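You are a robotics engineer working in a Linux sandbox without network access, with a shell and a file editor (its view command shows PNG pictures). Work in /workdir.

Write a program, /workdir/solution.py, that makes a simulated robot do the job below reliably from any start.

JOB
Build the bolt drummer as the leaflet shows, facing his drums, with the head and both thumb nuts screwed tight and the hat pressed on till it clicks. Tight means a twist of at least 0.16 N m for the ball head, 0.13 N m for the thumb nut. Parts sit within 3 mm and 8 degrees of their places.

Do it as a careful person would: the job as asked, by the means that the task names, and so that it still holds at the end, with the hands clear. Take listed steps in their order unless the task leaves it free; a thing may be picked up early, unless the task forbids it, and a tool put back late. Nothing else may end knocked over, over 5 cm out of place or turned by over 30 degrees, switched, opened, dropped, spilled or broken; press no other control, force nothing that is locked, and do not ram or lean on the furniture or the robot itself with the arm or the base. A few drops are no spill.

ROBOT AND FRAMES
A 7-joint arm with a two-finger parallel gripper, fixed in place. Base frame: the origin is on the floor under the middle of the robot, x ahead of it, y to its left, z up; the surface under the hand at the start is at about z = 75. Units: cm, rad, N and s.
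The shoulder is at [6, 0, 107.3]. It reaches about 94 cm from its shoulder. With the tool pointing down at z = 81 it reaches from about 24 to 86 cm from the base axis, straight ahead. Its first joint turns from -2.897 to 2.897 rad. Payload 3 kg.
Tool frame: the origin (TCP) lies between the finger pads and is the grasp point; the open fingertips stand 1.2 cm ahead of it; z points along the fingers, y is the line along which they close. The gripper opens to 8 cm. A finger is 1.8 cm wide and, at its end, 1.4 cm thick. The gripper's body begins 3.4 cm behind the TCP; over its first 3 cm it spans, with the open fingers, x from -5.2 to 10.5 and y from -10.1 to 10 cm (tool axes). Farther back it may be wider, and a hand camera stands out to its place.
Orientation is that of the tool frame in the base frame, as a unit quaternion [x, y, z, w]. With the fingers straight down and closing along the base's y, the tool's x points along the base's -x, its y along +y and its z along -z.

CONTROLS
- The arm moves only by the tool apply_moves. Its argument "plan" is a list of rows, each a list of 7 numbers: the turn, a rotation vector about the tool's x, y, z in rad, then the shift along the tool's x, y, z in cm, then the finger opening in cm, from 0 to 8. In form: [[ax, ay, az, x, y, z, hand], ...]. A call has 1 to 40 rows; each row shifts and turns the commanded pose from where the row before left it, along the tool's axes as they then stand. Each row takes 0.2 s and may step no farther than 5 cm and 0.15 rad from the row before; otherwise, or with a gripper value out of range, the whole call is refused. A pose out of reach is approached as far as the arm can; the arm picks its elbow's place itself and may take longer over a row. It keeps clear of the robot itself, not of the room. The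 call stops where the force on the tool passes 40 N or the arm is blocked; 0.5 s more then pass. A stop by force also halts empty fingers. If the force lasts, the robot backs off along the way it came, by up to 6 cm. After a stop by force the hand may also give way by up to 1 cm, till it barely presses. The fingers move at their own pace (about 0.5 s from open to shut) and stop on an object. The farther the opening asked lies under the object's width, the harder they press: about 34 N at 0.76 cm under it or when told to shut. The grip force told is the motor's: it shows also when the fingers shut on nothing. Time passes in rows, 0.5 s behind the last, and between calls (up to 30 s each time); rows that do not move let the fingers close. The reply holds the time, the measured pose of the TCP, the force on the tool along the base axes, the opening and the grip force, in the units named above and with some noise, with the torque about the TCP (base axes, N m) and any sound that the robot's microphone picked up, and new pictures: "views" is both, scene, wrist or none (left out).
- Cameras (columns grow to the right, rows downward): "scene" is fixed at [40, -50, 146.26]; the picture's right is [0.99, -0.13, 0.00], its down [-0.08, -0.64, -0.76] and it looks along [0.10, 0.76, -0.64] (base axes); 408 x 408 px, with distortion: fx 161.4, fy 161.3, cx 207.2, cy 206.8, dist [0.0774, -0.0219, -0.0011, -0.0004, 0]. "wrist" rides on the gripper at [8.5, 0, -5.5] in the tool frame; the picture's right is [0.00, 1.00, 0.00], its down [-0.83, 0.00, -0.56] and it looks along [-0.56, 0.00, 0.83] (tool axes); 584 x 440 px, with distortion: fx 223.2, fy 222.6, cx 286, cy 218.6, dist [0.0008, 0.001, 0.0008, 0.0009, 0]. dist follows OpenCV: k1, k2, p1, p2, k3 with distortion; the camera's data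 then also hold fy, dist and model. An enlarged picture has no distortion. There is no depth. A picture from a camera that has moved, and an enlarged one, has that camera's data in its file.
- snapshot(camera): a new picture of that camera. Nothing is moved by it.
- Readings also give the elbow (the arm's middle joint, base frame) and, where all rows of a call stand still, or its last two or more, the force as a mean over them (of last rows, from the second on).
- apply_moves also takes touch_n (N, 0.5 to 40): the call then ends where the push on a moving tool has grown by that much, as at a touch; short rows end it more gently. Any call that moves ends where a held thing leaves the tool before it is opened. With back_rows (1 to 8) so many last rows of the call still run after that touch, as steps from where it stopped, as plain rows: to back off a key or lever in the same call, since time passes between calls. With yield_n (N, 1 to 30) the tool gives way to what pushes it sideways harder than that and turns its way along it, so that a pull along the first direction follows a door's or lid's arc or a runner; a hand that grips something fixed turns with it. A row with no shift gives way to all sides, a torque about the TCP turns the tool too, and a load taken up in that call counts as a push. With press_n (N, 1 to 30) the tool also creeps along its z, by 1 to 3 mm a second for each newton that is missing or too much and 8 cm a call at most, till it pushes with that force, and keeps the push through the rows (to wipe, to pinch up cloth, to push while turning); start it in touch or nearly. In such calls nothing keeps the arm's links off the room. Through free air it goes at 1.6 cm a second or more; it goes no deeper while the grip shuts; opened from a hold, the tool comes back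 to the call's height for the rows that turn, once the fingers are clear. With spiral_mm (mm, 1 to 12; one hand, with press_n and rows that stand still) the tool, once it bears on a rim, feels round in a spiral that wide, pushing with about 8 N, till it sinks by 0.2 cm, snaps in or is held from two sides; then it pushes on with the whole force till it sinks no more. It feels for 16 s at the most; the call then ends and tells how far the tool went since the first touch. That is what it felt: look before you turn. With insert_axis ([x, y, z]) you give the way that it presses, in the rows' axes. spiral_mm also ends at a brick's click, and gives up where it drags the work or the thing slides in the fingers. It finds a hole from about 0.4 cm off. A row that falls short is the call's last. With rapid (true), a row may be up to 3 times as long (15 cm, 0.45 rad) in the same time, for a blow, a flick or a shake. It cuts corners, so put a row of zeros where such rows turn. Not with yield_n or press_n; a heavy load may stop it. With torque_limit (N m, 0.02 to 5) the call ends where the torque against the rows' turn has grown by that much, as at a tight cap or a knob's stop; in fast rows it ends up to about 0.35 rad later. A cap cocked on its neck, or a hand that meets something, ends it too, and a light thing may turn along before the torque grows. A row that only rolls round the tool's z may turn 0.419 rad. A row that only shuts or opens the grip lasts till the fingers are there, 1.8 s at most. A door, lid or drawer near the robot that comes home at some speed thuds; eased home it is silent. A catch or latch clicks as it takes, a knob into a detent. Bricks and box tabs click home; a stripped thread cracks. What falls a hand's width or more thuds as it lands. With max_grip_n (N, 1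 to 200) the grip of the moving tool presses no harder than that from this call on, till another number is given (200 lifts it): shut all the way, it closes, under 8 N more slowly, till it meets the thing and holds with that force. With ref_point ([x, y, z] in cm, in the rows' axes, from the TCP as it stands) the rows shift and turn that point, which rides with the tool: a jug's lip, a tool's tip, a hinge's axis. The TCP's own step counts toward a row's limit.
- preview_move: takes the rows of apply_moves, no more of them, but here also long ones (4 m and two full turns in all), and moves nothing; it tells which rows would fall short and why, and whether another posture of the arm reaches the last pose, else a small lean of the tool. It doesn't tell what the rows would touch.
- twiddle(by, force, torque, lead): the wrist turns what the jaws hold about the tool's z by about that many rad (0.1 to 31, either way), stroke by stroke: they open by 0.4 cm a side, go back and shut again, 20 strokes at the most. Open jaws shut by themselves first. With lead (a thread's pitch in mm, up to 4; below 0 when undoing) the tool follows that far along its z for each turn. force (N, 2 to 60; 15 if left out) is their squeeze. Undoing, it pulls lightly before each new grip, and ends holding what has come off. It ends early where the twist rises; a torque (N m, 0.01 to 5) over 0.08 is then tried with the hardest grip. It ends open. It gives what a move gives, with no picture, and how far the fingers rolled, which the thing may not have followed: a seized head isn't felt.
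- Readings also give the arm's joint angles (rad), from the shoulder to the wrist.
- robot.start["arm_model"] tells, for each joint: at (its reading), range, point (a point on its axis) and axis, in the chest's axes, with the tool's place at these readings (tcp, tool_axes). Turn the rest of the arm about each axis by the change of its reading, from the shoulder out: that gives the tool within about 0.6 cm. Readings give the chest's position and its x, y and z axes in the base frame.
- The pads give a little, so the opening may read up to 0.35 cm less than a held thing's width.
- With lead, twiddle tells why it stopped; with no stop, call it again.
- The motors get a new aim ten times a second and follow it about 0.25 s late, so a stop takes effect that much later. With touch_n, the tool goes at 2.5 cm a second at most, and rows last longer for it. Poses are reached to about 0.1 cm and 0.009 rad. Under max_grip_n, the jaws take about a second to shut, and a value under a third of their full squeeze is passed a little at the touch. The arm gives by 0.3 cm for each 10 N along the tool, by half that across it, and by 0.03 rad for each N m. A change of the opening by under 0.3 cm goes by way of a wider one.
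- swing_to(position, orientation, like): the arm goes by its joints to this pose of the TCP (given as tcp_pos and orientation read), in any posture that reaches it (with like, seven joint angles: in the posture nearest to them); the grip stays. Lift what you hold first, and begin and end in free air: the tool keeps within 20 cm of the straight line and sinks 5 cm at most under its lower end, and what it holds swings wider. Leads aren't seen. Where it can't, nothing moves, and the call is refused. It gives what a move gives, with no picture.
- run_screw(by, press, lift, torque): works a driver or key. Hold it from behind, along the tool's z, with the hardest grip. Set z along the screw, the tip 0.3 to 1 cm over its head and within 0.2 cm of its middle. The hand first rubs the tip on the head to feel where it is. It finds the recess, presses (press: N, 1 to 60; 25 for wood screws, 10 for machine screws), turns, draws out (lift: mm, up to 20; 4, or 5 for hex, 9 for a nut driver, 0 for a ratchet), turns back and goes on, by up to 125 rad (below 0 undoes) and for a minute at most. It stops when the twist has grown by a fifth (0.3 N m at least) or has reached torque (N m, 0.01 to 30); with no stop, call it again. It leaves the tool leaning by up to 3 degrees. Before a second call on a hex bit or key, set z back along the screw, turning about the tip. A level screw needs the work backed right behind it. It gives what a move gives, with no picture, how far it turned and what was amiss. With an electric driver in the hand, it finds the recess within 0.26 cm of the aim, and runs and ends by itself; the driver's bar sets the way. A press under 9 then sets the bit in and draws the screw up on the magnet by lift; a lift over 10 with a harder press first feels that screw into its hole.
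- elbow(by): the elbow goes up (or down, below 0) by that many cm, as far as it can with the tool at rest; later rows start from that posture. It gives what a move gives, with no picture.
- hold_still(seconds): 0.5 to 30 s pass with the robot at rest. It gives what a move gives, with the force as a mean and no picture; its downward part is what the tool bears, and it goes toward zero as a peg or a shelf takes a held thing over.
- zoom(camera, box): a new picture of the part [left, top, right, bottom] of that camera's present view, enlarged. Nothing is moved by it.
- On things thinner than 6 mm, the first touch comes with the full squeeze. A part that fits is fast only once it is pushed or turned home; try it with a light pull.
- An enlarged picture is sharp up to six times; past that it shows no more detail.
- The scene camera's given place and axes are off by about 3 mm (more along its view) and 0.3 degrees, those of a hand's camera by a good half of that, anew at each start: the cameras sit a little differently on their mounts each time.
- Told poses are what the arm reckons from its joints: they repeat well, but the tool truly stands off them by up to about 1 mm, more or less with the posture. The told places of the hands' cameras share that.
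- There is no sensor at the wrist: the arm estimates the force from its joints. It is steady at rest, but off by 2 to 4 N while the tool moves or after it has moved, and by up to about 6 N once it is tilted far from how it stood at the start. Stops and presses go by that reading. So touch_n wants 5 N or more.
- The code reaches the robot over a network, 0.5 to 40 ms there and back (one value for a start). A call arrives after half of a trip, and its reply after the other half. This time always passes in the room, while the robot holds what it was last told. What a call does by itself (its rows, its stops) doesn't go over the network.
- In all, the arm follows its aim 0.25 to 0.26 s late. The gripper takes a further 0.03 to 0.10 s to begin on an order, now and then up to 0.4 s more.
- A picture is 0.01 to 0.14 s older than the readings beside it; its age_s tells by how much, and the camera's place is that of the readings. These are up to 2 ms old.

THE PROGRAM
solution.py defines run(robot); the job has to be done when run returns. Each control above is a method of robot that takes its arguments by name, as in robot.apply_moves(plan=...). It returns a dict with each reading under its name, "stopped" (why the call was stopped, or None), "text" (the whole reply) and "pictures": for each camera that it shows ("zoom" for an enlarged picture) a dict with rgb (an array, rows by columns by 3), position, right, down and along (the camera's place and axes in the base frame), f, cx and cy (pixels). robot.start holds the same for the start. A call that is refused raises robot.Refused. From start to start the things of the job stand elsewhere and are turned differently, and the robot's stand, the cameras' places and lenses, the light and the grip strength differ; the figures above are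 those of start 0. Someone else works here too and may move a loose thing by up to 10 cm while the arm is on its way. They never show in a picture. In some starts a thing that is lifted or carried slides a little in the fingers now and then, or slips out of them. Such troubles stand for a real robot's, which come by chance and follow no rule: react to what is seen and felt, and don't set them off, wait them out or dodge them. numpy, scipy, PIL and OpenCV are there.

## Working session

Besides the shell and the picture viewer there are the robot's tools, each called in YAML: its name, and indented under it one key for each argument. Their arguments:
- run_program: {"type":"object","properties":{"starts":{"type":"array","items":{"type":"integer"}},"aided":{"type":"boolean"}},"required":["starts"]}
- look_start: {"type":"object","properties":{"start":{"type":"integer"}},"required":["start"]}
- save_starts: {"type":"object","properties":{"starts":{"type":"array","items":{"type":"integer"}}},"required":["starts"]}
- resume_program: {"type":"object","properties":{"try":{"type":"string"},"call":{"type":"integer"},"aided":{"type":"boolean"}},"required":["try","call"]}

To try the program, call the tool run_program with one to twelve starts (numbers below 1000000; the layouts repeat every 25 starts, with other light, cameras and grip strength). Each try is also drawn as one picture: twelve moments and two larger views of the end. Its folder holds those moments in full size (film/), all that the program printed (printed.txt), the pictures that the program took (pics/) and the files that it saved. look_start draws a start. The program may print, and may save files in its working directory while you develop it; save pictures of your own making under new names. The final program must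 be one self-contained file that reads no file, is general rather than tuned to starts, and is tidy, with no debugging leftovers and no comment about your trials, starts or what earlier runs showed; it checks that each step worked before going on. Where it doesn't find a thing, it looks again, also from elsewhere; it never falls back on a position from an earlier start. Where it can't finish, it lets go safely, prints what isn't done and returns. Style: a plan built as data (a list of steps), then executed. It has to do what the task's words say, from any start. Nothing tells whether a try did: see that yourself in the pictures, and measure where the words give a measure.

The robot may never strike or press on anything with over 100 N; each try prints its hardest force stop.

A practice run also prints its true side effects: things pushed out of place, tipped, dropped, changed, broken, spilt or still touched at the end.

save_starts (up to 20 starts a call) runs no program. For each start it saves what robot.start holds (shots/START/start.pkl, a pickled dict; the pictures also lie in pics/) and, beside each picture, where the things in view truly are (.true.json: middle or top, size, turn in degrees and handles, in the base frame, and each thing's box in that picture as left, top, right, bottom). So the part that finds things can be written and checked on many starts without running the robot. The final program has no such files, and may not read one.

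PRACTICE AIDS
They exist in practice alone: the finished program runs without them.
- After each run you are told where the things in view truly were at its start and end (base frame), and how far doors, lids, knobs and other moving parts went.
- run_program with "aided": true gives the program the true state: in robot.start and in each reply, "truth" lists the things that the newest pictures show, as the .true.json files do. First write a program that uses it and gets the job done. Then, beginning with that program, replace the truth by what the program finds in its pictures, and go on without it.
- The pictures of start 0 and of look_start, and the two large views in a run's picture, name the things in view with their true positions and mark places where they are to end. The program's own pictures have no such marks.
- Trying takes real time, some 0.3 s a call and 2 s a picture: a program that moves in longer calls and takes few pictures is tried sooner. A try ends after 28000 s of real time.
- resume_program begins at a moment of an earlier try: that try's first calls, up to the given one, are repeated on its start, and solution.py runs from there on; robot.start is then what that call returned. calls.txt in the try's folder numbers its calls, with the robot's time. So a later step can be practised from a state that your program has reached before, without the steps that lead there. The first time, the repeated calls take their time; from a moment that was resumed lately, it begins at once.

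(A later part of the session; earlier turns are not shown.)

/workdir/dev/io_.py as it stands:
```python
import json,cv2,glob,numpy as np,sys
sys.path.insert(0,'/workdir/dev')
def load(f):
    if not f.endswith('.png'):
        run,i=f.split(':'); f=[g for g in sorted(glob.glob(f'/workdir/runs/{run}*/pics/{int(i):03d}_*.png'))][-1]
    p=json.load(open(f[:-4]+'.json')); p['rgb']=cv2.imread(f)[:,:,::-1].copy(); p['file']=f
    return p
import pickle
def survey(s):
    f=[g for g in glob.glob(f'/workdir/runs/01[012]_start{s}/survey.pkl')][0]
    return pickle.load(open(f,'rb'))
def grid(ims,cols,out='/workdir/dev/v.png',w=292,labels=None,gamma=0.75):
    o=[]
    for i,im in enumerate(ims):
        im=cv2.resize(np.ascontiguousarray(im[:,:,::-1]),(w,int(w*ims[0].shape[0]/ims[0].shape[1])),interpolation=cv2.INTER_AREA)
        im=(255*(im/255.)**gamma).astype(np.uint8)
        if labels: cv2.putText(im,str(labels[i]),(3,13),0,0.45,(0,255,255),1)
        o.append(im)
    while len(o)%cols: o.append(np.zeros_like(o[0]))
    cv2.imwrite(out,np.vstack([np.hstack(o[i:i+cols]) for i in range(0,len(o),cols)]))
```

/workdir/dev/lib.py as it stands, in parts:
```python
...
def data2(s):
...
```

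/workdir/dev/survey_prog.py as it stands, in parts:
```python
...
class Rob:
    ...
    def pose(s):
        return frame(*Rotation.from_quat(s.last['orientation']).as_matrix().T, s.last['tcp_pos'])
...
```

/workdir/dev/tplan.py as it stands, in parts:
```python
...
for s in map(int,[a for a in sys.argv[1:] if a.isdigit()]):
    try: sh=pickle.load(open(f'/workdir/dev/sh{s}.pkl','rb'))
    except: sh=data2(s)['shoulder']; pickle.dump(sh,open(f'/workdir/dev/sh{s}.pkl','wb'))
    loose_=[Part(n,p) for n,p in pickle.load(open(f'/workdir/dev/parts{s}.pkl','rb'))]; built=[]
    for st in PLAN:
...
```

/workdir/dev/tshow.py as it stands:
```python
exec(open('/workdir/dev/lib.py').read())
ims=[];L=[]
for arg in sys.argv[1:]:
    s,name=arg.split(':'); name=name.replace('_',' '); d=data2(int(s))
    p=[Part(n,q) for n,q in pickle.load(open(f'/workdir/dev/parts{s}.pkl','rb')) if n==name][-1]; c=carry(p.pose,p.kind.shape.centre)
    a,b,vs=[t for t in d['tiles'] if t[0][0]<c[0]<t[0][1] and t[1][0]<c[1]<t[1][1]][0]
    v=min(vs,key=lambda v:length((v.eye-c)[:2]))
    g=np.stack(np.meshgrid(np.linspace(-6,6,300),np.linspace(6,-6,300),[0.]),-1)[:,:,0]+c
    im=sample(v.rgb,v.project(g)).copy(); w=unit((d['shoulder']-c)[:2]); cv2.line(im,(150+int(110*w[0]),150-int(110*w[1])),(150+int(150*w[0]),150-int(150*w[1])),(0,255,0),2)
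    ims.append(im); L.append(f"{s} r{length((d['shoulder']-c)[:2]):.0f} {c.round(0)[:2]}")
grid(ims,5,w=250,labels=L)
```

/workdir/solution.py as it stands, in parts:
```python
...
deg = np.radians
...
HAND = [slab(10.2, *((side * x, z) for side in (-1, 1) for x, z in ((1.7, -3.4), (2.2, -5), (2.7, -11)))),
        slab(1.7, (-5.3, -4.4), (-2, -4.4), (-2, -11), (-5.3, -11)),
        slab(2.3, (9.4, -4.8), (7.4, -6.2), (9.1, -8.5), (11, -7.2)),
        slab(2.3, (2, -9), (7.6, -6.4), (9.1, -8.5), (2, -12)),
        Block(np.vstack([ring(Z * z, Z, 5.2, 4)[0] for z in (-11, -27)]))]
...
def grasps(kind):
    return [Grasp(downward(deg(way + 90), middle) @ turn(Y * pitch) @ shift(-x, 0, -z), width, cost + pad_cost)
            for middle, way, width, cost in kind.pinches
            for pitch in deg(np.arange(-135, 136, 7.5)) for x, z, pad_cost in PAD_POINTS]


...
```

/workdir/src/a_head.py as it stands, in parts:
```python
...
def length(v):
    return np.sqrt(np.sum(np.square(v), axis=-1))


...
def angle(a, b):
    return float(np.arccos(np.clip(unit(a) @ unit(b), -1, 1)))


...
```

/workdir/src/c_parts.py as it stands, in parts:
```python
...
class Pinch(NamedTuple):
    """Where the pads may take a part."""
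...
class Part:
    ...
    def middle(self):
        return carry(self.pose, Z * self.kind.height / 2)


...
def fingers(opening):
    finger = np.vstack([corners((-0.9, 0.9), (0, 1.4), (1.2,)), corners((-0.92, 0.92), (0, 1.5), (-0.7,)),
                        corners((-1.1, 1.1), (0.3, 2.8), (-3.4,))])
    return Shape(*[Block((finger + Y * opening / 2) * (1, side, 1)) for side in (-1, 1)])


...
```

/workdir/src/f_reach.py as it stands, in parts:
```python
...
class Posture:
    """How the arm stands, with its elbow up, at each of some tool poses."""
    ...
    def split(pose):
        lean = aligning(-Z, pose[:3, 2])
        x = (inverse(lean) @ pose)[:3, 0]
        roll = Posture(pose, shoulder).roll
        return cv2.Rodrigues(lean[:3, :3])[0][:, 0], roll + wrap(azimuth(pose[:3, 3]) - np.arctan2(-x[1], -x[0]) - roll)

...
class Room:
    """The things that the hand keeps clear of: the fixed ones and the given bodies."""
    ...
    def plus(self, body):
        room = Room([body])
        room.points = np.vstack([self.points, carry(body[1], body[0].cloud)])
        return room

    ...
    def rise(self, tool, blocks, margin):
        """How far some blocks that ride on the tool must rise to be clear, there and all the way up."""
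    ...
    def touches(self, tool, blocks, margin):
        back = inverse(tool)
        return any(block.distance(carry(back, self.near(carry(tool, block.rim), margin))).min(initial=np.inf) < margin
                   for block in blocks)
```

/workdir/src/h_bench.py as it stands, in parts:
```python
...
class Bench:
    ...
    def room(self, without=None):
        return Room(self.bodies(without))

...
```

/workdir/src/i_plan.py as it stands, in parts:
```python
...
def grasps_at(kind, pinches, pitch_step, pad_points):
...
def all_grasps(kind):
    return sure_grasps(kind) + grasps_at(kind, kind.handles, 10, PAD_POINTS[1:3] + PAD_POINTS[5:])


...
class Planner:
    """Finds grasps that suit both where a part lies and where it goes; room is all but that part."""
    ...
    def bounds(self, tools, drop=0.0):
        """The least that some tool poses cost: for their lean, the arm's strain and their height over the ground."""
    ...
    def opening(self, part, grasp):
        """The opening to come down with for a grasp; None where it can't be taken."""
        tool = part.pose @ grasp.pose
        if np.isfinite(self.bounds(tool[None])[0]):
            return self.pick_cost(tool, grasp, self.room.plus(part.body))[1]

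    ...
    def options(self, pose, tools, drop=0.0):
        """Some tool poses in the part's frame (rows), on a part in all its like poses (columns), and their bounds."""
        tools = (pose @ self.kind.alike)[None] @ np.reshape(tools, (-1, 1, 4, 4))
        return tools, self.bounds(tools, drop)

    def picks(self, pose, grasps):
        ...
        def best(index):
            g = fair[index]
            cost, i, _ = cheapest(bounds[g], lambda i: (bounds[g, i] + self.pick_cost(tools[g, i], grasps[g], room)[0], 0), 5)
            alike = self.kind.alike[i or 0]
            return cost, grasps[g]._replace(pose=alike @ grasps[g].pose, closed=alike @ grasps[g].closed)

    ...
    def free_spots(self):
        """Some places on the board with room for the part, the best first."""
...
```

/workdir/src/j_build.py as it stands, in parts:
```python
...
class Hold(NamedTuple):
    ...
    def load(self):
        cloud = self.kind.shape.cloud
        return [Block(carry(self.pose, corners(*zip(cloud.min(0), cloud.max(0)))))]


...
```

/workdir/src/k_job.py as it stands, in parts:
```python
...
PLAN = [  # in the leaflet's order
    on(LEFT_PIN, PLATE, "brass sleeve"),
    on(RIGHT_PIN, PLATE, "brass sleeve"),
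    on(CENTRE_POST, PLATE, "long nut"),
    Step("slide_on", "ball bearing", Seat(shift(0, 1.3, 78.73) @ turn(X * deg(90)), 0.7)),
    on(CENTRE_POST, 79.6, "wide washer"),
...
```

```bash
cd /workdir; tail -n 42 runs/022_start1/printed.txt | cut -c1-160;  tail -n 42 runs/020_start1/printed.txt | cut -c1-200; grep -n -A75 'sector 2.25' runs/029_start1/log.txt | head -80 | cut -c1-170
```

```text
nut 1.04 [0.0, -1.1, 1.5] 1.71 [] None
nut 1.02 [-0.9, -1.4, 2.8] 1.71 [] None
nut 0.83 [-0.9, 1.0, 0.1] 1.71 [] None
nut 0.83 [-1.2, 1.8, 0.5] 1.69 [] None
nut 0.62 [-2.5, 2.1, 0.4] 1.71 [] None
nut 0.62 [-2.5, 0.7, 2.9] 1.69 [] None
nut 0.62 [-2.8, 0.7, 4.8] 1.71 [] None
nut 0.62 [-3.3, 0.0, 7.8] 1.69 [] None
0 z 0.59 held -0.05 [-2.5, -1.9, 8.4] [-0.7, -0.4, 1.7] 1.71 [] None 634
1 z 0.34 held -0.07 [1.3, -3.2, -0.1] [-0.8, 0.4, 0.3] 1.71 [] None 642
2 z 0.62 held -0.14 [0.0, -3.1, 3.4] [-0.1, -1.1, 0.3] 1.73 [] None 649
3 z 0.59 held -0.01 [-3.1, -1.9, 3.4] [0.2, 0.3, 0.9] 1.73 [] None 656
4 z 0.45 held 0.02 [1.8, -5.1, -1.9] [0.1, -1.7, -2.1] 1.76 [] None 663
5 z 0.54 held -0.02 [1.5, -3.6, -1.0] [-0.8, 1.4, -0.5] 1.74 [] None 671
6 z 0.43 held 0.02 [-1.5, -5.3, 0.4] [-0.5, 1.5, -0.5] 1.76 [] None 679
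7 z 0.41 held 0.0 [0.4, -6.5, -0.4] [1.1, -1.5, -0.8] 1.73 [] None 687
8 z 0.44 held 0.02 [-0.2, -5.7, 1.2] [-0.6, -0.1, -0.6] 1.71 [] None 695
9 z 0.4 held -0.03 [2.4, -4.5, 1.2] [0.6, -0.1, -0.4] 1.71 [] None 702
10 z 0.33 held 0.07 [-0.6, -4.3, 1.0] [-1.1, -1.1, -0.4] 1.71 [] None 710
11 z 0.36 held -0.09 [-1.4, -0.5, 1.8] [-1.2, -1.4, -1.3] 1.71 [] None 716
12 z 0.32 held 0.02 [-1.2, 0.9, -0.4] [-0.9, 0.5, -0.2] 1.71 [] None 723
13 z 0.35 held 0.03 [-0.5, -1.3, 0.6] [0.9, -1.9, -0.8] 1.71 [] None 731
14 z 0.23 held -0.09 [-2.4, -1.1, -0.9] [0.7, 0.4, 0.2] 1.73 [] None 739
15 z 0.33 held -0.04 [-1.7, 0.2, 4.0] [-1.0, -0.7, 1.1] 1.73 [] None 747
16 z 0.25 held -0.08 [-0.1, -1.9, -0.3] [-1.0, -0.4, -0.7] 1.76 [] None 754
17 z 0.25 held 0.05 [-2.1, 0.5, -0.5] [0.3, -0.8, -0.1] 1.76 [] None 761
18 z 0.17 held -0.01 [1.6, 0.0, -0.7] [0.9, -0.4, -1.0] 1.73 [] None 768
19 z 0.23 held -0.05 [-3.4, -2.3, 1.3] [-0.5, 1.4, 0.1] 1.73 [] None 775
20 z 0.14 held 0.06 [-0.4, -0.7, 0.7] [-1.5, -0.6, -0.7] 1.71 [] None 783
21 z 0.17 held 0.0 [-0.6, -1.0, 1.8] [-0.7, -1.3, 1.1] 1.69 [] None 790
22 z 0.11 held -0.11 [-1.8, -4.4, 0.5] [-0.5, -0.5, -0.4] 1.69 [] None 797
23 z 0.1 held -0.01 [-0.3, -1.9, 1.0] [0.1, -2.0, 0.0] 1.69 [] None 805
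24 z 0.07 held 0.01 [0.9, -0.7, -3.7] [-1.1, -0.8, 0.2] 1.71 [] None 813
25 z 0.09 held -0.01 [-2.5, -1.3, 1.5] [-2.0, -1.0, 1.6] 1.73 [] None 820
26 z 0.16 held -0.03 [-2.3, 0.8, 1.3] [-1.9, 1.1, 0.9] 1.73 [] None 827
27 z 0.15 held -0.01 [-1.6, 0.6, 0.9] [-1.5, 0.9, 1.0] 1.73 [] None 834
28 z 0.08 held 0.06 [-1.1, -3.3, -2.8] [0.4, -0.2, 0.0] 1.69 [] None 843
29 z 0.08 held -0.05 [0.1, 0.1, -0.4] [1.0, -0.4, 0.2] 1.69 [] None 850
30 z 0.2 held 0.04 [-3.3, -5.2, 2.0] [-0.3, -2.6, -1.7] 1.66 [] None 857
31 z 0.04 held -0.08 [-0.2, -3.2, -0.9] [-0.8, -0.8, 1.3] 1.68 [] None 865
32 z 0.08 held -0.19 [0.7, 1.3, -1.4] [0.7, -1.7, 0.0] 1.68 [] None 872
33 z 0.17 held -0.04 [-5.2, 0.0, -0.1] [0.5, 0.9, -0.4] 1.68 [] None 880
{'leg ': (-46.0, 79.0), 'arm ': (-43.0, 83.7), 'ball': (1.0, 86.7)}
0 0.3 held 0.24 0.07 {'leg ': (-47.0, 79.0), 'arm ': (-44.0, 83.7), 'ball': (-11.0, 86.7)} []
1 0.3 held 0.26 0.2 {'leg ': (-47.0, 79.0), 'arm ': (-44.0, 83.7), 'ball': (-22.0, 86.7)} []
2 0.3 held 0.24 0.1 {'leg ': (-47.0, 79.0), 'arm ': (-45.0, 83.7), 'ball': (-25.0, 86.7)} []
3 0.3 held 0.25 0.02 {'leg ': (-48.0, 79.0), 'arm ': (-46.0, 83.7), 'ball': (-26.0, 86.7)} []
4 0.3 held 0.29 0.2 {'leg ': (-48.0, 79.0), 'arm ': (-46.0, 83.7), 'ball': (-27.0, 86.7)} []
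5 0.3 held 0.39 0.1 {'leg ': (-48.0, 79.0), 'arm ': (-46.0, 83.7), 'ball': (-27.0, 86.7)} []
6 0.3 held 0.36 0.19 {'leg ': (-48.0, 79.0), 'arm ': (-47.0, 83.7), 'ball': (-28.0, 86.7)} []
7 0.3 held 0.36 0.09 {'leg ': (-49.0, 79.0), 'arm ': (-47.0, 83.7), 'ball': (-29.0, 86.7)} []
8 0.3 held 0.34 0.05 {'leg ': (-49.0, 79.0), 'arm ': (-48.0, 83.7), 'ball': (-30.0, 86.7)} []
9 0.3 held 0.4 0.21 {'leg ': (-49.0, 79.0), 'arm ': (-48.0, 83.7), 'ball': (-31.0, 86.7)} []
10 0.3 held 0.42 0.08 {'leg ': (-49.0, 79.0), 'arm ': (-49.0, 83.7), 'ball': (-31.0, 86.7)} []
11 0.3 held 0.25 0.15 {'leg ': (-50.0, 79.0), 'arm ': (-49.0, 83.7), 'ball': (-32.0, 86.7)} []
12 0.1 held 0.09 0.07 {'leg ': (-50.0, 79.0), 'arm ': (-49.0, 83.7), 'ball': (-32.0, 86.7)} []
13 0.1 held 0.11 0.05 {'leg ': (-50.0, 79.0), 'arm ': (-49.0, 83.7), 'ball': (-32.0, 86.7)} []
14 0.1 held 0.16 0.02 {'leg ': (-49.0, 79.0), 'arm ': (-49.0, 83.7), 'ball': (-32.0, 86.7)} []
15 0.1 held 0.21 0.14 {'leg ': (-50.0, 79.0), 'arm ': (-49.0, 83.7), 'ball': (-32.0, 86.7)} []
16 1.2 held 0.25 0.12 {'leg ': (-50.0, 79.0), 'arm ': (-49.0, 83.7), 'ball': (-32.0, 86.7)} []
17 1.2 held 0.18 0.03 {'leg ': (-50.0, 79.0), 'arm ': (-49.0, 83.7), 'ball': (-32.0, 86.7)} []
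1033:   # sector 2.25
1034-694 apply 34 t 1195.6 [ 8.17  6.63 87.82] w 2.4 q [ 0.3  0.4  0.1  2.1 -0.1  0.7 -2.7] f [-0. -1. -2.] tz -0.02 
1035-695 apply 2 max_grip_n=200 t 1196.5 [ 8.17  6.63 87.81] w 2.4 q [ 0.3  0.4  0.1  2.1 -0.1  0.7 -2.7] f [-1. -1. -2.] tz -0.03 
1036-696 apply 11 touch_n=7 t 1199.2 [ 8.2   6.64 84.87] w 2.4 q [ 0.3  0.5  0.1  2.1 -0.1  0.6 -2.7] f [0. 2. 0.] tz 0.03 
1037-697 apply 2 t 1200.1 [ 8.18  6.64 84.77] w 2.4 q [ 0.3  0.5  0.1  2.1 -0.1  0.6 -2.7] f [-0.  0. -0.] tz 0.0 
1038-698 apply 19 t 1204.8 [ 8.17  6.64 84.8 ] w 2.42 q [ 0.3  0.5  0.1  2.1 -0.1  0.6 -2.7] f [-1. -1. -2.] tz 0.0 
1039-699 apply 19 t 1209.5 [ 8.14  6.6  84.79] w 2.4 q [ 0.3  0.5  0.1  2.1 -0.1  0.6 -2.7] f [ 1. -0. -2.] tz -0.19 
1040-700 apply 19 t 1214.1 [ 8.19  6.6  84.78] w 2.4 q [ 0.3  0.5  0.1  2.1 -0.1  0.6 -2.7] f [-0. -2. -0.] tz 0.19 
1041-701 apply 19 t 1218.8 [ 8.13  6.65 84.79] w 2.38 q [ 0.3  0.5  0.1  2.1 -0.1  0.6 -2.7] f [-1. -0. -3.] tz -0.02 
1042-702 apply 19 t 1223.7 [ 8.14  6.63 84.8 ] w 2.38 q [ 0.3  0.5  0.1  2.1 -0.1  0.6 -2.7] f [-0. -1. -1.] tz -0.08 
1043-703 apply 19 t 1228.4 [ 8.18  6.7  84.75] w 2.38 q [ 0.3  0.5  0.1  2.1 -0.1  0.6 -2.7] f [-0. -1. -1.] tz -0.05 
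1044-704 apply 19 t 1233.1 [ 8.22  6.67 84.78] w 2.38 q [ 0.3  0.5  0.1  2.1 -0.1  0.6 -2.7] f [0. 1. 1.] tz 0.1 
1045-705 apply 19 t 1237.8 [ 8.17  6.66 84.82] w 2.38 q [ 0.3  0.5  0.1  2.1 -0.1  0.6 -2.7] f [ 0. -1. -1.] tz 0.02 
1046-706 apply 19 t 1242.5 [ 8.15  6.7  84.8 ] w 2.4 q [ 0.3  0.5  0.1  2.1 -0.1  0.6 -2.7] f [ 0. -2. -3.] tz -0.15 
1047-707 apply 19 t 1247.2 [ 8.19  6.66 84.8 ] w 2.42 q [ 0.3  0.5  0.1  2.1 -0.1  0.6 -2.7] f [ 1. -2. -2.] tz -0.15 
1048-708 apply 19 t 1251.9 [ 8.17  6.68 84.8 ] w 2.42 q [ 0.3  0.5  0.1  2.1 -0.1  0.6 -2.7] f [-0. -0.  1.] tz -0.06 
1049-709 apply 19 t 1256.6 [ 8.14  6.66 84.71] w 2.4 q [ 0.3  0.5  0.1  2.1 -0.1  0.6 -2.7] f [-0.  0. -2.] tz -0.13 
1050-710 apply 19 t 1261.3 [ 8.2   6.66 84.82] w 2.42 q [ 0.3  0.5  0.1  2.1 -0.1  0.6 -2.7] f [ 1. -1. -0.] tz -0.24 
1051-711 apply 19 t 1266.0 [ 8.18  6.71 84.8 ] w 2.38 q [ 0.3  0.5  0.1  2.1 -0.1  0.6 -2.7] f [ 1.  0. -2.] tz -0.04 
1052-712 apply 19 t 1270.7 [ 8.15  6.66 84.72] w 2.38 q [ 0.3  0.5  0.1  2.1 -0.1  0.6 -2.7] f [-1.  1. -0.] tz -0.12 
1053-713 apply 19 t 1275.4 [ 8.15  6.65 84.81] w 2.38 q [ 0.3  0.5  0.1  2.1 -0.1  0.6 -2.7] f [ 0. -1. -1.] tz 0.15 
1054-714 apply 6 t 1277.3 [ 8.15  6.65 84.8 ] w 1.68 q [ 0.5  0.5 -0.1  2.1  0.1  0.6 -1.8] f [-0. -0.  2.] tz 0.15 
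1055-715 apply 2 t 1278.5 [ 8.12  6.64 84.69] w 2.38 q [ 0.5  0.5 -0.1  2.1  0.1  0.6 -1.8] f [ 1.  1. -1.] tz 0.12 
1056-716 apply 11 t 1281.5 [ 8.2   6.65 84.77] w 1.68 q [ 0.5  0.5 -0.1  2.1  0.   0.6 -1.8] f [-2. -2.  2.] tz 0.0 
1057-717 apply 2 t 1282.7 [ 8.18  6.63 84.68] w 2.38 q [ 0.5  0.5 -0.1  2.1  0.   0.6 -1.8] f [0. 1. 0.] tz 0.06 
1058-718 apply 11 t 1285.8 [ 8.13  6.64 84.77] w 1.68 q [ 0.5  0.5 -0.1  2.1  0.1  0.6 -1.8] f [ 1. -0.  2.] tz -0.11 
1059-719 apply 2 t 1287.0 [ 8.14  6.64 84.68] w 2.38 q [ 0.5  0.5 -0.1  2.1  0.1  0.6 -1.8] f [ 1. -0. -1.] tz -0.02 
1060-720 apply 11 t 1290.1 [ 8.2   6.64 84.75] w 1.69 q [ 0.5  0.5 -0.1  2.1  0.1  0.6 -1.8] f [ 2. -3. -1.] tz -0.05 
1061-721 apply 2 t 1291.2 [ 8.2   6.64 84.75] w 2.4 q [ 0.5  0.5 -0.1  2.1  0.1  0.6 -1.8] f [ 1. -3. -1.] tz -0.14 
1062-722 apply 11 t 1294.3 [ 8.19  6.62 84.73] w 1.68 q [ 0.5  0.5 -0.1  2.1  0.   0.6 -1.8] f [-1. -0. -1.] tz 0.08 
1063-723 apply 2 t 1295.4 [ 8.19  6.63 84.74] w 2.38 q [ 0.5  0.5 -0.1  2.1  0.   0.6 -1.8] f [ 1.  0. -1.] tz -0.02 
1064-724 apply 11 t 1299.1 [ 8.22  6.62 84.75] w 1.68 q [ 0.5  0.5 -0.1  2.1  0.   0.6 -1.8] f [ 2.  1. -1.] tz 0.07 
1065-725 apply 2 t 1300.2 [ 8.22  6.62 84.75] w 2.38 q [ 0.5  0.5 -0.1  2.1  0.   0.6 -1.8] f [ 0. -0. -2.] tz 0.02 
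1066-726 apply 11 t 1303.3 [ 8.17  6.64 84.74] w 1.68 q [ 0.5  0.5 -0.1  2.1  0.   0.6 -1.8] f [-0.  1. -0.] tz 0.32 
1067-727 apply 2 t 1304.4 [ 8.17  6.64 84.73] w 2.38 q [ 0.5  0.5 -0.1  2.1  0.   0.6 -1.8] f [-1. -0.  0.] tz 0.11 
1068-728 apply 11 t 1307.5 [ 8.19  6.64 84.73] w 1.68 q [ 0.5  0.5 -0.1  2.1  0.1  0.6 -1.8] f [ 1. -1. -1.] tz 0.15 
1069-729 apply 2 t 1308.6 [ 8.19  6.64 84.73] w 2.38 q [ 0.5  0.5 -0.1  2.1  0.1  0.6 -1.8] f [ 0. -1. -1.] tz 0.1 
1070-730 apply 11 t 1311.7 [ 8.22  6.64 84.73] w 1.68 q [ 0.5  0.5 -0.1  2.1  0.   0.6 -1.8] f [-2. -2. -0.] tz 0.21 
1071-731 apply 2 t 1312.8 [ 8.22  6.64 84.73] w 2.38 q [ 0.5  0.5 -0.1  2.1  0.   0.6 -1.8] f [-1. -1. -2.] tz 0.15 
1072-732 apply 11 t 1316.1 [ 8.19  6.64 84.74] w 1.68 q [ 0.5  0.5 -0.1  2.1  0.   0.6 -1.8] f [ 2.  0. -2.] tz -0.08 
1073-733 apply 2 t 1317.2 [ 8.19  6.64 84.74] w 2.38 q [ 0.5  0.5 -0.1  2.1  0.   0.6 -1.8] f [ 2. -0. -2.] tz -0.01 
1074-734 apply 11 t 1320.3 [ 8.19  6.64 84.74] w 1.68 q [ 0.5  0.5 -0.1  2.1  0.1  0.6 -1.8] f [ 1. -1. -2.] tz -0.07 
1075-735 apply 2 t 1321.4 [ 8.19  6.63 84.74] w 2.38 q [ 0.5  0.5 -0.1  2.1  0.1  0.6 -1.8] f [ 0. -0. -2.] tz -0.08 
1076-736 apply 11 t 1324.7 [ 8.18  6.64 84.75] w 1.68 q [ 0.5  0.5 -0.1  2.1  0.1  0.6 -1.8] f [-1.  0. -1.] tz 0.02 
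1077-737 apply 2 t 1325.8 [ 8.18  6.64 84.75] w 2.38 q [ 0.5  0.5 -0.1  2.1  0.1  0.6 -1.8] f [-2.  1. -0.] tz -0.03 
1078-738 apply 4 t 1327.2 [ 8.17  6.64 86.23] w 2.38 q [ 0.5  0.4 -0.1  2.1  0.   0.6 -1.8] f [ 0. -1. -3.] tz -0.05 
1079-   # RECOVER Setback('it is not yet tight')
1080-739 apply 3 t 1328.3 [ 8.15  6.66 89.22] w 2.38 q [ 0.5  0.4 -0.1  2.1  0.   0.7 -1.8] f [-1. -0. -3.] tz -0.05 
1081-740 apply 2 t 1329.2 [ 8.15  6.64 90.22] w 2.38 q [ 0.5  0.3 -0.1  2.1  0.   0.7 -1.8] f [ 1. -2.  0.] tz 0.01 
1082-741 zoom
1083-   # gauge sup 0.41 proof 4.2 d [ 0.02 -0.05  0.04] rot [0.8 1.4 0.2] at [ 8.21  6.55 83.41] z[-0.01 -0.    1.  ] yaw 0.3
1084-   # gauge sup 0.41 proof 4.2 d [ 0.02 -0.05  0.06] rot [0.8 1.4 0.2] at [ 8.21  6.55 83.41] z[-0.01 -0.    1.  ] yaw 0.3
1085-   # GAUGE thumb nut 0.04 [ 0.2 -0.7  0.3]
1086:   # sector 2.25
1087-742 apply 21 t 1334.2 [ 8.18  6.6  87.79] w 2.38 q [ 0.4  0.4  0.1  2.1 -0.   0.7 -2.8] f [ 0. -2. -1.] tz 0.03 
1088-743 apply 2 t 1335.1 [ 8.32  6.5  87.78] w 2.38 q [ 0.3  0.4  0.1  2.1 -0.   0.7 -2.8] f [-1. -0. -3.] tz -0.02 
1089-744 apply 2 t 1336.0 [ 8.19  6.57 87.79] w 2.38 q [ 0.3  0.4  0.1  2.1 -0.   0.7 -2.8] f [ 0. -1. -1.] tz 0.03 
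1090-745 apply 2 max_grip_n=200 t 1336.9 [ 8.19  6.57 87.79] w 2.38 q [ 0.3  0.4  0.1  2.1 -0.   0.7 -2.8] f [ 0. -1.  0.] tz 0.02 
1091-746 apply 11 touch_n=7 t 1339.6 [ 8.22  6.62 84.78] w 2.38 q [ 0.3  0.5  0.1  2.1 -0.1  0.6 -2.8] f [-1. -1. -1.] tz 0.14 
1092-747 apply 2 t 1340.5 [ 8.2   6.51 84.79] w 2.38 q [ 0.3  0.4  0.1  2.1 -0.1  0.6 -2.8] f [-1. -2. -0.] tz 0.15 
1093-748 apply 19 t 1345.2 [ 8.14  6.46 84.82] w 2.42 q [ 0.3  0.4  0.1  2.1 -0.1  0.6 -2.8] f [ 1. -2. -2.] tz 0.04 
1094-749 apply 19 t 1349.9 [ 8.17  6.48 84.82] w 2.33 q [ 0.3  0.4  0.1  2.1 -0.1  0.6 -2.7] f [-1. -1. -1.] tz 0.08 
1095-750 apply 19 t 1354.7 [ 8.15  6.49 84.8 ] w 2.33 q [ 0.4  0.4  0.1  2.1 -0.1  0.6 -2.8] f [ 0. -1. -2.] tz 0.16 
1096-751 apply 19 t 1359.3 [ 8.18  6.56 84.83] w 2.34 q [ 0.3  0.4  0.1  2.1 -0.1  0.6 -2.8] f [-0.  0. -1.] tz -0.07 
1097-752 apply 6 t 1361.3 [ 8.12  6.6  84.81] w 1.69 q [ 0.5  0.4 -0.1  2.1  0.1  0.6 -1.9] f [ 0.  3. -1.] tz 0.04 
1098-753 apply 2 t 1362.2 [ 8.22  6.52 84.8 ] w 2.38 q [ 0.5  0.4 -0.1  2.1  0.1  0.6 -1.9] f [ 0.  0. -3.] tz -0.12 
1099-754 apply 11 t 1365.5 [ 8.22  6.59 84.81] w 1.68 q [ 0.5  0.4 -0.1  2.1  0.1  0.6 -1.8] f [ 4.  1. -1.] tz 0.01 
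1100-755 apply 2 t 1366.4 [ 8.15  6.55 84.8 ] w 2.38 q [ 0.5  0.4 -0.1  2.1  0.1  0.6 -1.8] f [-2. -2.  2.] tz -0.09 
1101-756 apply 11 t 1369.7 [ 8.07  6.62 84.83] w 1.68 q [ 0.5  0.5 -0.1  2.1  0.1  0.6 -1.9] f [ 2.  3. -1.] tz 0.16 
1102-757 apply 2 t 1370.8 [ 8.2   6.51 84.82] w 2.38 q [ 0.5  0.4 -0.1  2.1  0.1  0.6 -1.9] f [ 0.  1. -2.] tz 0.05 
1103-758 apply 11 t 1373.9 [ 8.08  6.61 84.85] w 1.68 q [ 0.5  0.4 -0.1  2.1  0.1  0.6 -1.8] f [-2.  2.  1.] tz -0.08 
1104-759 apply 2 t 1375.0 [ 8.14  6.5  84.76] w 2.38 q [ 0.5  0.4 -0.1  2.1  0.1  0.6 -1.9] f [-1. -0. -1.] tz -0.14 
1105-760 apply 11 t 1378.3 [ 8.07  6.64 84.83] w 1.68 q [ 0.5  0.5 -0.1  2.1  0.1  0.6 -1.9] f [-1.  3.  1.] tz 0.14 
1106-761 apply 2 t 1379.8 [ 8.07  6.64 84.83] w 2.38 q [ 0.5  0.5 -0.1  2.1  0.1  0.6 -1.9] f [-0.  1. -2.] tz 0.06 
1107-762 apply 11 t 1383.1 [ 8.19  6.62 84.8 ] w 1.68 q [ 0.5  0.4 -0.1  2.1  0.1  0.6 -1.8] f [0. 2. 0.] tz -0.06 
1108-763 apply 2 t 1384.2 [ 8.18  6.52 84.83] w 2.38 q [ 0.5  0.4 -0.1  2.1  0.1  0.6 -1.8] f [-1.  0. -0.] tz 0.0 
1109-764 apply 11 t 1387.4 [ 8.17  6.62 84.81] w 1.68 q [ 0.5  0.5 -0.1  2.1  0.1  0.6 -1.9] f [2. 1. 1.] tz 0.13 
1110-765 apply 2 t 1388.3 [ 8.17  6.55 84.79] w 2.38 q [ 0.5  0.4 -0.1  2.1  0.1  0.6 -1.9] f [-0. -1.  1.] tz 0.06 
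1111-766 apply 11 t 1391.6 [ 8.09  6.64 84.82] w 1.68 q [ 0.5  0.4 -0.1  2.1  0.1  0.6 -1.8] f [ 2.  3. -0.] tz -0.03 
1112-767 apply 2 t 1392.7 [ 8.16  6.55 84.83] w 2.38 q [ 0.5  0.4 -0.1  2.1  0.1  0.6 -1.8] f [ 1. -0. -2.] tz -0.16 
```

```bash
cd /workdir; export OMP_NUM_THREADS=1 OPENBLAS_NUM_THREADS=1; python3 dev/tshow.py 13:long_nut 18:long_nut 5:long_nut 2:ball_head 15:thumb_nut; python3 - <<'E'
exec(open('/workdir/dev/lib.py').read())
for s,n in ((13,'long nut'),(18,'long nut'),(5,'long nut'),(2,'ball head')):
    d=data2(s); print(s,'sh',d['shoulder'],[ (t[1].round(2),t[2]) for t in d['truth'] if t[0]==n])
    P=[Part(a,b) for a,b in pickle.load(open(f'dev/parts{s}.pkl','rb'))]
    p=[q for q in P if q.name==n][0]; print(p.pose.round(2)); print([(q.name,q.middle.round(1)) for q in P if length(q.middle-p.middle)<12])
E
```

```text
13 sh [  2.163 -53.262 107.139] [(array([-8.  , 17.38, 75.65]), 90)]
[[ 0.   -1.   -0.09 -7.88]
 [ 0.01 -0.09  1.   15.96]
 [-1.   -0.    0.01 75.82]
 [ 0.    0.    0.    1.  ]]
[('long nut', array([-8. , 17.5, 75.8])), ('ball head', array([-15.7,  18.2,  76.3]))]
18 sh [ 12.92  -61.413 107.216] [(array([-28.89,  17.34,  75.74]), 90)]
[[  0.01  -1.    -0.02 -28.86]
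 [  0.01  -0.02   1.    15.73]
 [ -1.    -0.01   0.01  75.84]
 [  0.     0.     0.     1.  ]]
[('leg nut', array([-20.8,  15.5,  76.2])), ('long nut', array([-28.9,  17.2,  75.9]))]
5 sh [-25.892 -47.566 107.194] [(array([-12.52,  17.37,  75.69]), 90)]
[[ -0.03  -1.     0.07 -12.49]
 [  0.01   0.07   1.    15.83]
 [ -1.     0.03   0.01  75.85]
 [  0.     0.     0.     1.  ]]
[('brass sleeve', array([-12.2,   5.4,  76.8])), ('long nut', array([-12.4,  17.3,  75.9]))]
2 sh [  7.124 -68.262 107.153] [(array([-9.67, 16.65, 76.05]), 79)]
[[ 1.   -0.   -0.01 -9.71]
 [ 0.    1.    0.06 16.29]
 [ 0.01 -0.06  1.   74.89]
 [ 0.    0.    0.    1.  ]]
[('ball head', array([-9.7, 16.4, 76.3]))]
```

View /workdir/dev/v.png

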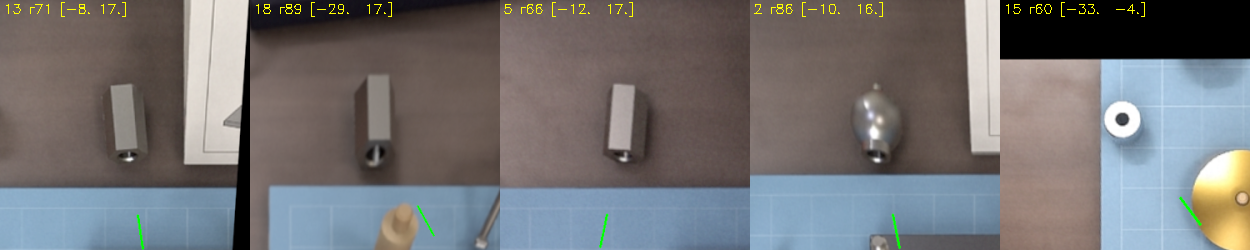

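```bash
cd /workdir; export OMP_NUM_THREADS=1 OPENBLAS_NUM_THREADS=1; cat > dev/tdiag.py <<'E'
exec(open('/workdir/dev/lib.py').read())
import time
def lean(T): return round(np.degrees(angle(T[:3,2],-Z)))
def desc(T,sh):
    P=Posture(T,sh); return f"lean {lean(T)} z{T[:3,2].round(2)} x{T[:3,0].round(2)} at{T[:3,3].round(1)} sp {P.span:.1f} b {P.bend:.2f} sw {P.swivel:.1f} r {P.roll:.1f}"
s=int(sys.argv[1]); name=sys.argv[2].replace('_',' ')
sh=pickle.load(open(f'/workdir/dev/sh{s}.pkl','rb'))
L=[Part(n,p) for n,p in pickle.load(open(f'/workdir/dev/parts{s}.pkl','rb'))]; built=[]
for st in PLAN:
    part=next((p for p in L if p.name==st.name),None)
    if part: L.remove(part)
    if st.name==name: break
    built.append(Part(st.name,st.seat.pose))
pl=Planner(part.kind,Room([p.body for p in L+built]),sh)
pk=pl.picks(part.pose,all_grasps(part.kind)); print('fair',len(pk.grasps),'of',len(all_grasps(part.kind)))
R=[(pk.best(i),i) for i in range(len(pk.grasps))]; R=sorted([r for r in R if np.isfinite(r[0][0])],key=lambda r:r[0][0]); print('feasible',len(R))
for (c,g),i in R[:8]: print(round(c,1),g.width,round(g.span,2),desc(part.pose@g.pose,sh))
if not R:
    for i in np.argsort(pk.bounds)[:10]:
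        g=pk.grasps[i]; tools,b=pl.options(part.pose,[g.pose]); T=tools[0,b[0].argmin()]; room=pl.room.plus(part.body)
        print(round(pk.bounds[i],1),g.width,desc(T,sh),'touch',room.touches(T,fingers(round(g.span+.3,1)).solids,.08),np.round([room.rise(T,[b],.1 if k<2 else .3) for k,b in enumerate([*fingers(round(g.span+.7,1)).solids,*HAND])],1))
print('spots',pl.free_spots())
E
python3 dev/tdiag.py 13 long_nut; python3 dev/tdiag.py 18 long_nut; python3 dev/tplan.py 5 long_nut -v
```

```text
fair 347 of 1728
feasible 0
0.6 1.96 lean 1 z[ 0.    0.01 -1.  ] x[ 0.09 -1.   -0.01] at[-8.1 18.5 76.4] sp 64.3 b 0.77 sw 0.0 r 0.1 touch False [ 6.1 -0.   5.4 -5.5 -4.1 -5.8  0. ]
0.6 1.96 lean 1 z[ 0.    0.01 -1.  ] x[ 0.09 -1.   -0.01] at[-7.9 16.4 76.3] sp 62.2 b 0.71 sw 0.0 r 0.1 touch False [  3.5  -0.    1.8  -5.4   2.7  -1.3 -10.4]
0.7 1.96 lean 1 z[ 0.    0.01 -1.  ] x[ 0.09 -1.   -0.01] at[-8.  17.5 76.3] sp 63.3 b 0.74 sw 0.0 r 0.1 touch False [  4.3  -0.    3.6  -5.5   1.3  -5.7 -11.4]
0.7 1.96 lean 1 z[ 0.    0.01 -1.  ] x[ 0.09 -1.   -0.01] at[-8.  17.5 76.3] sp 63.3 b 0.74 sw 0.0 r 0.1 touch False [  4.3  -0.    3.6  -5.5   1.3  -5.7 -11.4]
0.7 1.96 lean 1 z[ 0.    0.01 -1.  ] x[ 0.09 -1.   -0.01] at[-7.9 16.4 76.6] sp 62.2 b 0.71 sw 0.0 r 0.1 touch False [  3.2  -0.3   1.4  -5.7   2.4  -1.5 -10.7]
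0.7 1.96 lean 1 z[ 0.    0.01 -1.  ] x[ 0.09 -1.   -0.01] at[-8.1 18.5 76.7] sp 64.2 b 0.77 sw 0.0 r 0.1 touch False [  5.8  -0.3   5.1  -5.8  -4.4  -6.1 -11.7]
0.7 1.96 lean 7 z[ 0.02 -0.12 -0.99] x[ 0.09 -0.99  0.12] at[-7.9 16.5 76.6] sp 64.9 b 0.94 sw 0.0 r 0.0 touch False [  3.2  -0.2   2.6  -5.   -0.1  -7.  -11.6]
0.7 1.96 lean 7 z[ 0.02 -0.12 -0.99] x[ 0.09 -0.99  0.12] at[-8.1 18.6 76.6] sp 66.9 b 1.01 sw 0.0 r 0.0 touch False [ 6.1 -0.2  6.3 -5.1 -5.6 -8.   2.9]
0.8 1.96 lean 1 z[ 0.    0.01 -1.  ] x[ 0.09 -1.   -0.01] at[-7.9 16.1 76.5] sp 61.9 b 0.70 sw 0.0 r 0.1 touch False [  2.8  -0.2   1.   -5.6   2.6  -1.  -10.6]
0.8 1.96 lean 1 z[ 0.    0.01 -1.  ] x[ 0.09 -1.   -0.01] at[-8.1 18.2 76.5] sp 64.0 b 0.76 sw 0.0 r 0.1 touch False [  5.4  -0.2   4.7  -5.7  -0.   -6.  -11.6]
spots [array([-19.5,  -3.5,  75.6]), array([ 1.5, -8. , 75.6]), array([15. , -8. , 75.6])]
fair 3 of 1728
feasible 0
9.1 1.96 lean 40 z[-0.16  0.63 -0.76] x[-0.2   0.73  0.65] at[-28.9  16.4  76.9] sp 71.5 b 0.33 sw 0.5 r -2.5 touch False [ -0.3  -0.3   0.3   2.9 -11.1  -9.1  -5.8]
9.5 1.96 lean 46 z[-0.    0.71 -0.7 ] x[-0.02  0.7   0.71] at[-28.9  16.   76.9] sp 71.7 b 0.46 sw 0.9 r -2.0 touch False [ -0.3  -0.3   0.7   3.2 -11.2  -8.7  -5. ]
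10.2 1.96 lean 40 z[-0.3   0.57 -0.76] x[-0.38  0.66  0.65] at[-28.8  16.4  76.9] sp 71.2 b 0.24 sw 0.0 r -3.1 touch False [ -0.3  -0.3   0.2   0.6 -11.1  -9.1  -4. ]
spots [array([-18. ,  -5. ,  75.6]), array([16.5,  1. , 75.6]), array([ 16.5, -11. ,  75.6])]
5 long nut       DETOUR cost 6.9 g 0.70 w 1.96 | lean 2 sp 57.2 b 0.60 sw 0.1 r -0.2 | lean 0 sp 58.0 b 0.63 sw 0.0 r -2.1 h 0.0 t 2
```

```bash
cd /workdir; export OMP_NUM_THREADS=1 OPENBLAS_NUM_THREADS=1; cat > /tmp/t1.py <<'E'
src=open('/workdir/dev/tdiag.py').read().split('pk=pl.picks')[0]
exec(src)
k=part.kind
P=[Pinch(Z*z,Y,1.96,2,sk) for z in (2.6,2.2,1.5) for sk in deg([-35,-28,-21,-14,0,14,21,28,35])]+[Pinch((x,0,1.5),Z,3.0,1) for x in (0,0.5)]
G=grasps_at(k,P,5,[(0,.5,0),(0,.8,.2),(.58,.88,.6),(-.58,.88,.6),(.72,1.02,1),(-.72,1.02,1)])
t=time.time(); pk=pl.picks(part.pose,G); print('fair',len(pk.grasps),len(G))
R=[(pk.best(i),i) for i in range(len(pk.grasps))]; R=sorted([r for r in R if np.isfinite(r[0][0])],key=lambda r:r[0][0]); print('feasible',len(R),time.time()-t)
for (c,g),i in R[:12]: print(round(c,1),round(g.cost,1),g.width,round(g.span,2),desc(part.pose@g.pose,sh),pl.opening(part,g))
if len(R)<3:
    O=[]
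    for i in np.argsort(pk.bounds)[:200]:
        g=pk.grasps[i]; tools,b=pl.options(part.pose,[g.pose]); T=tools[0,b[0].argmin()]; room=pl.room.plus(part.body)
        r=np.round([room.rise(T,[b],.1 if k<2 else .3) for k,b in enumerate([*fingers(round(g.span+.7,1)).solids,*HAND])],2)
        O.append((r.max(),round(pk.bounds[i],1),g.cost,round(g.span,1),desc(T,sh),r[:4]))
    for o in sorted(O,key=lambda o:o[0])[:10]: print(*o)
E
python3 /tmp/t1.py 13 long_nut & python3 /tmp/t1.py 18 long_nut > /tmp/o18; wait; cat /tmp/o18
```

```text
fair 3456 12528
feasible 0 29.840749263763428
2.99 1.6 1.6 3.0 lean 5 z[-0.08  0.   -1.  ] x[ 0.99  0.09 -0.08] at[-8.5 17.4 77.3] sp 63.1 b 0.75 sw 0.1 r -1.6 [-0.91 -0.26  2.99 -6.5 ]
3.11 1.6 1.6 3.0 lean 1 z[ 0.    0.01 -1.  ] x[1.   0.09 0.  ] at[-8.6 17.4 77.2] sp 63.1 b 0.75 sw 0.0 r -1.5 [-0.93 -0.28  3.11 -6.28]
3.19 1.2 1.2 3.0 lean 1 z[ 0.    0.01 -1.  ] x[1.   0.09 0.  ] at[-8.  17.4 77.1] sp 63.1 b 0.75 sw 0.0 r -1.5 [-0.86 -0.2   3.19 -6.2 ]
3.19 1.6 1.6 3.0 lean 5 z[ 0.09  0.02 -1.  ] x[0.99 0.09 0.09] at[-7.5 17.5 77.3] sp 63.2 b 0.76 sw 0.1 r -1.4 [-0.91 -0.26  3.19 -5.85]
3.19 1.6 1.6 3.0 lean 5 z[ 0.09  0.02 -1.  ] x[0.99 0.09 0.09] at[-8.7 17.4 77.2] sp 63.3 b 0.77 sw 0.1 r -1.4 [-0.81 -0.15  3.19 -5.74]
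3.27 1.2 1.2 3.0 lean 5 z[ 0.09  0.02 -1.  ] x[0.99 0.09 0.09] at[-8.1 17.4 77.1] sp 63.3 b 0.76 sw 0.1 r -1.4 [-0.78 -0.12  3.27 -5.72]
3.28 1.6 1.6 3.0 lean 5 z[-0.08  0.   -1.  ] x[ 0.99  0.09 -0.08] at[-9.  17.4 77. ] sp 63.1 b 0.74 sw 0.1 r -1.6 [-0.66 -0.01  3.28 -6.25]
3.33 1.3 1.2 3.0 lean 10 z[ 0.18  0.03 -0.98] x[0.98 0.09 0.18] at[-8.2 17.4 77.1] sp 63.5 b 0.79 sw 0.3 r -1.3 [-0.71 -0.05  3.33 -5.2 ]
3.36 1.4 1.2 3.0 lean 15 z[ 0.26  0.03 -0.96] x[0.96 0.09 0.26] at[-8.2 17.4 77.1] sp 63.9 b 0.83 sw 0.4 r -1.2 [-0.64  0.02  3.36 -4.65]
3.36 1.6 1.6 3.0 lean 1 z[ 0.    0.01 -1.  ] x[1.   0.09 0.  ] at[-8.2 17.4 77. ] sp 63.2 b 0.75 sw 0.0 r -1.5 [-0.69 -0.03  3.36 -6.03]
fair 48 12528
feasible 0 0.5540461540222168
0.05 12.1 3 3.3 lean 40 z[-0.3   0.57 -0.76] x[-0.38  0.66  0.65] at[-28.8  17.1  77.1] sp 71.7 b 0.30 sw 0.0 r -3.2 [-0.46 -0.53 -0.65  0.05]
0.05 12.1 3 3.3 lean 40 z[-0.3   0.57 -0.76] x[-0.38  0.66  0.65] at[-28.8  17.1  77.1] sp 71.7 b 0.30 sw 0.0 r -3.2 [-0.46 -0.53 -0.65  0.05]
0.15 9.9 3 3.8 lean 35 z[-0.33  0.47 -0.82] x[-0.49  0.66  0.57] at[-28.9  16.1  77.1] sp 71.4 b 0.39 sw 0.2 r -3.4 [ 0.15 -0.53 -0.07 -1.73]
0.15 12.6 3 3.8 lean 35 z[-0.33  0.47 -0.82] x[-0.49  0.66  0.57] at[-28.9  16.5  77.1] sp 71.8 b 0.43 sw 0.2 r -3.4 [ 0.15 -0.53 -0.46 -1.73]
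0.24 12.1 2.6 3.3 lean 40 z[-0.3   0.57 -0.76] x[-0.38  0.66  0.65] at[-28.8  17.1  76.9] sp 71.8 b 0.31 sw 0.0 r -3.2 [-0.26 -0.33 -0.44  0.24]
0.24 12.1 2.6 3.3 lean 40 z[-0.3   0.57 -0.76] x[-0.38  0.66  0.65] at[-28.8  17.1  76.9] sp 71.8 b 0.31 sw 0.0 r -3.2 [-0.26 -0.33 -0.44  0.24]
0.35 9.7 2.6 3.8 lean 35 z[-0.33  0.47 -0.82] x[-0.49  0.66  0.57] at[-28.9  16.1  76.9] sp 71.4 b 0.39 sw 0.2 r -3.4 [ 0.35 -0.33  0.16 -1.53]
0.35 12.4 2.6 3.8 lean 35 z[-0.33  0.47 -0.82] x[-0.49  0.66  0.57] at[-28.9  16.5  76.9] sp 71.8 b 0.43 sw 0.2 r -3.4 [ 0.35 -0.34 -0.23 -0.23]
0.36 13.4 3 3.8 lean 40 z[-0.37  0.53 -0.77] x[-0.46  0.61  0.64] at[-28.8  16.4  77.1] sp 71.2 b 0.26 sw 0.3 r -3.5 [ 0.15 -0.53  0.36  0.12]
0.57 10.2 2.6 3.3 lean 40 z[-0.3   0.57 -0.76] x[-0.38  0.66  0.65] at[-28.8  16.4  76.9] sp 71.2 b 0.24 sw 0.0 r -3.1 [-0.25 -0.33  0.18  0.57]
```

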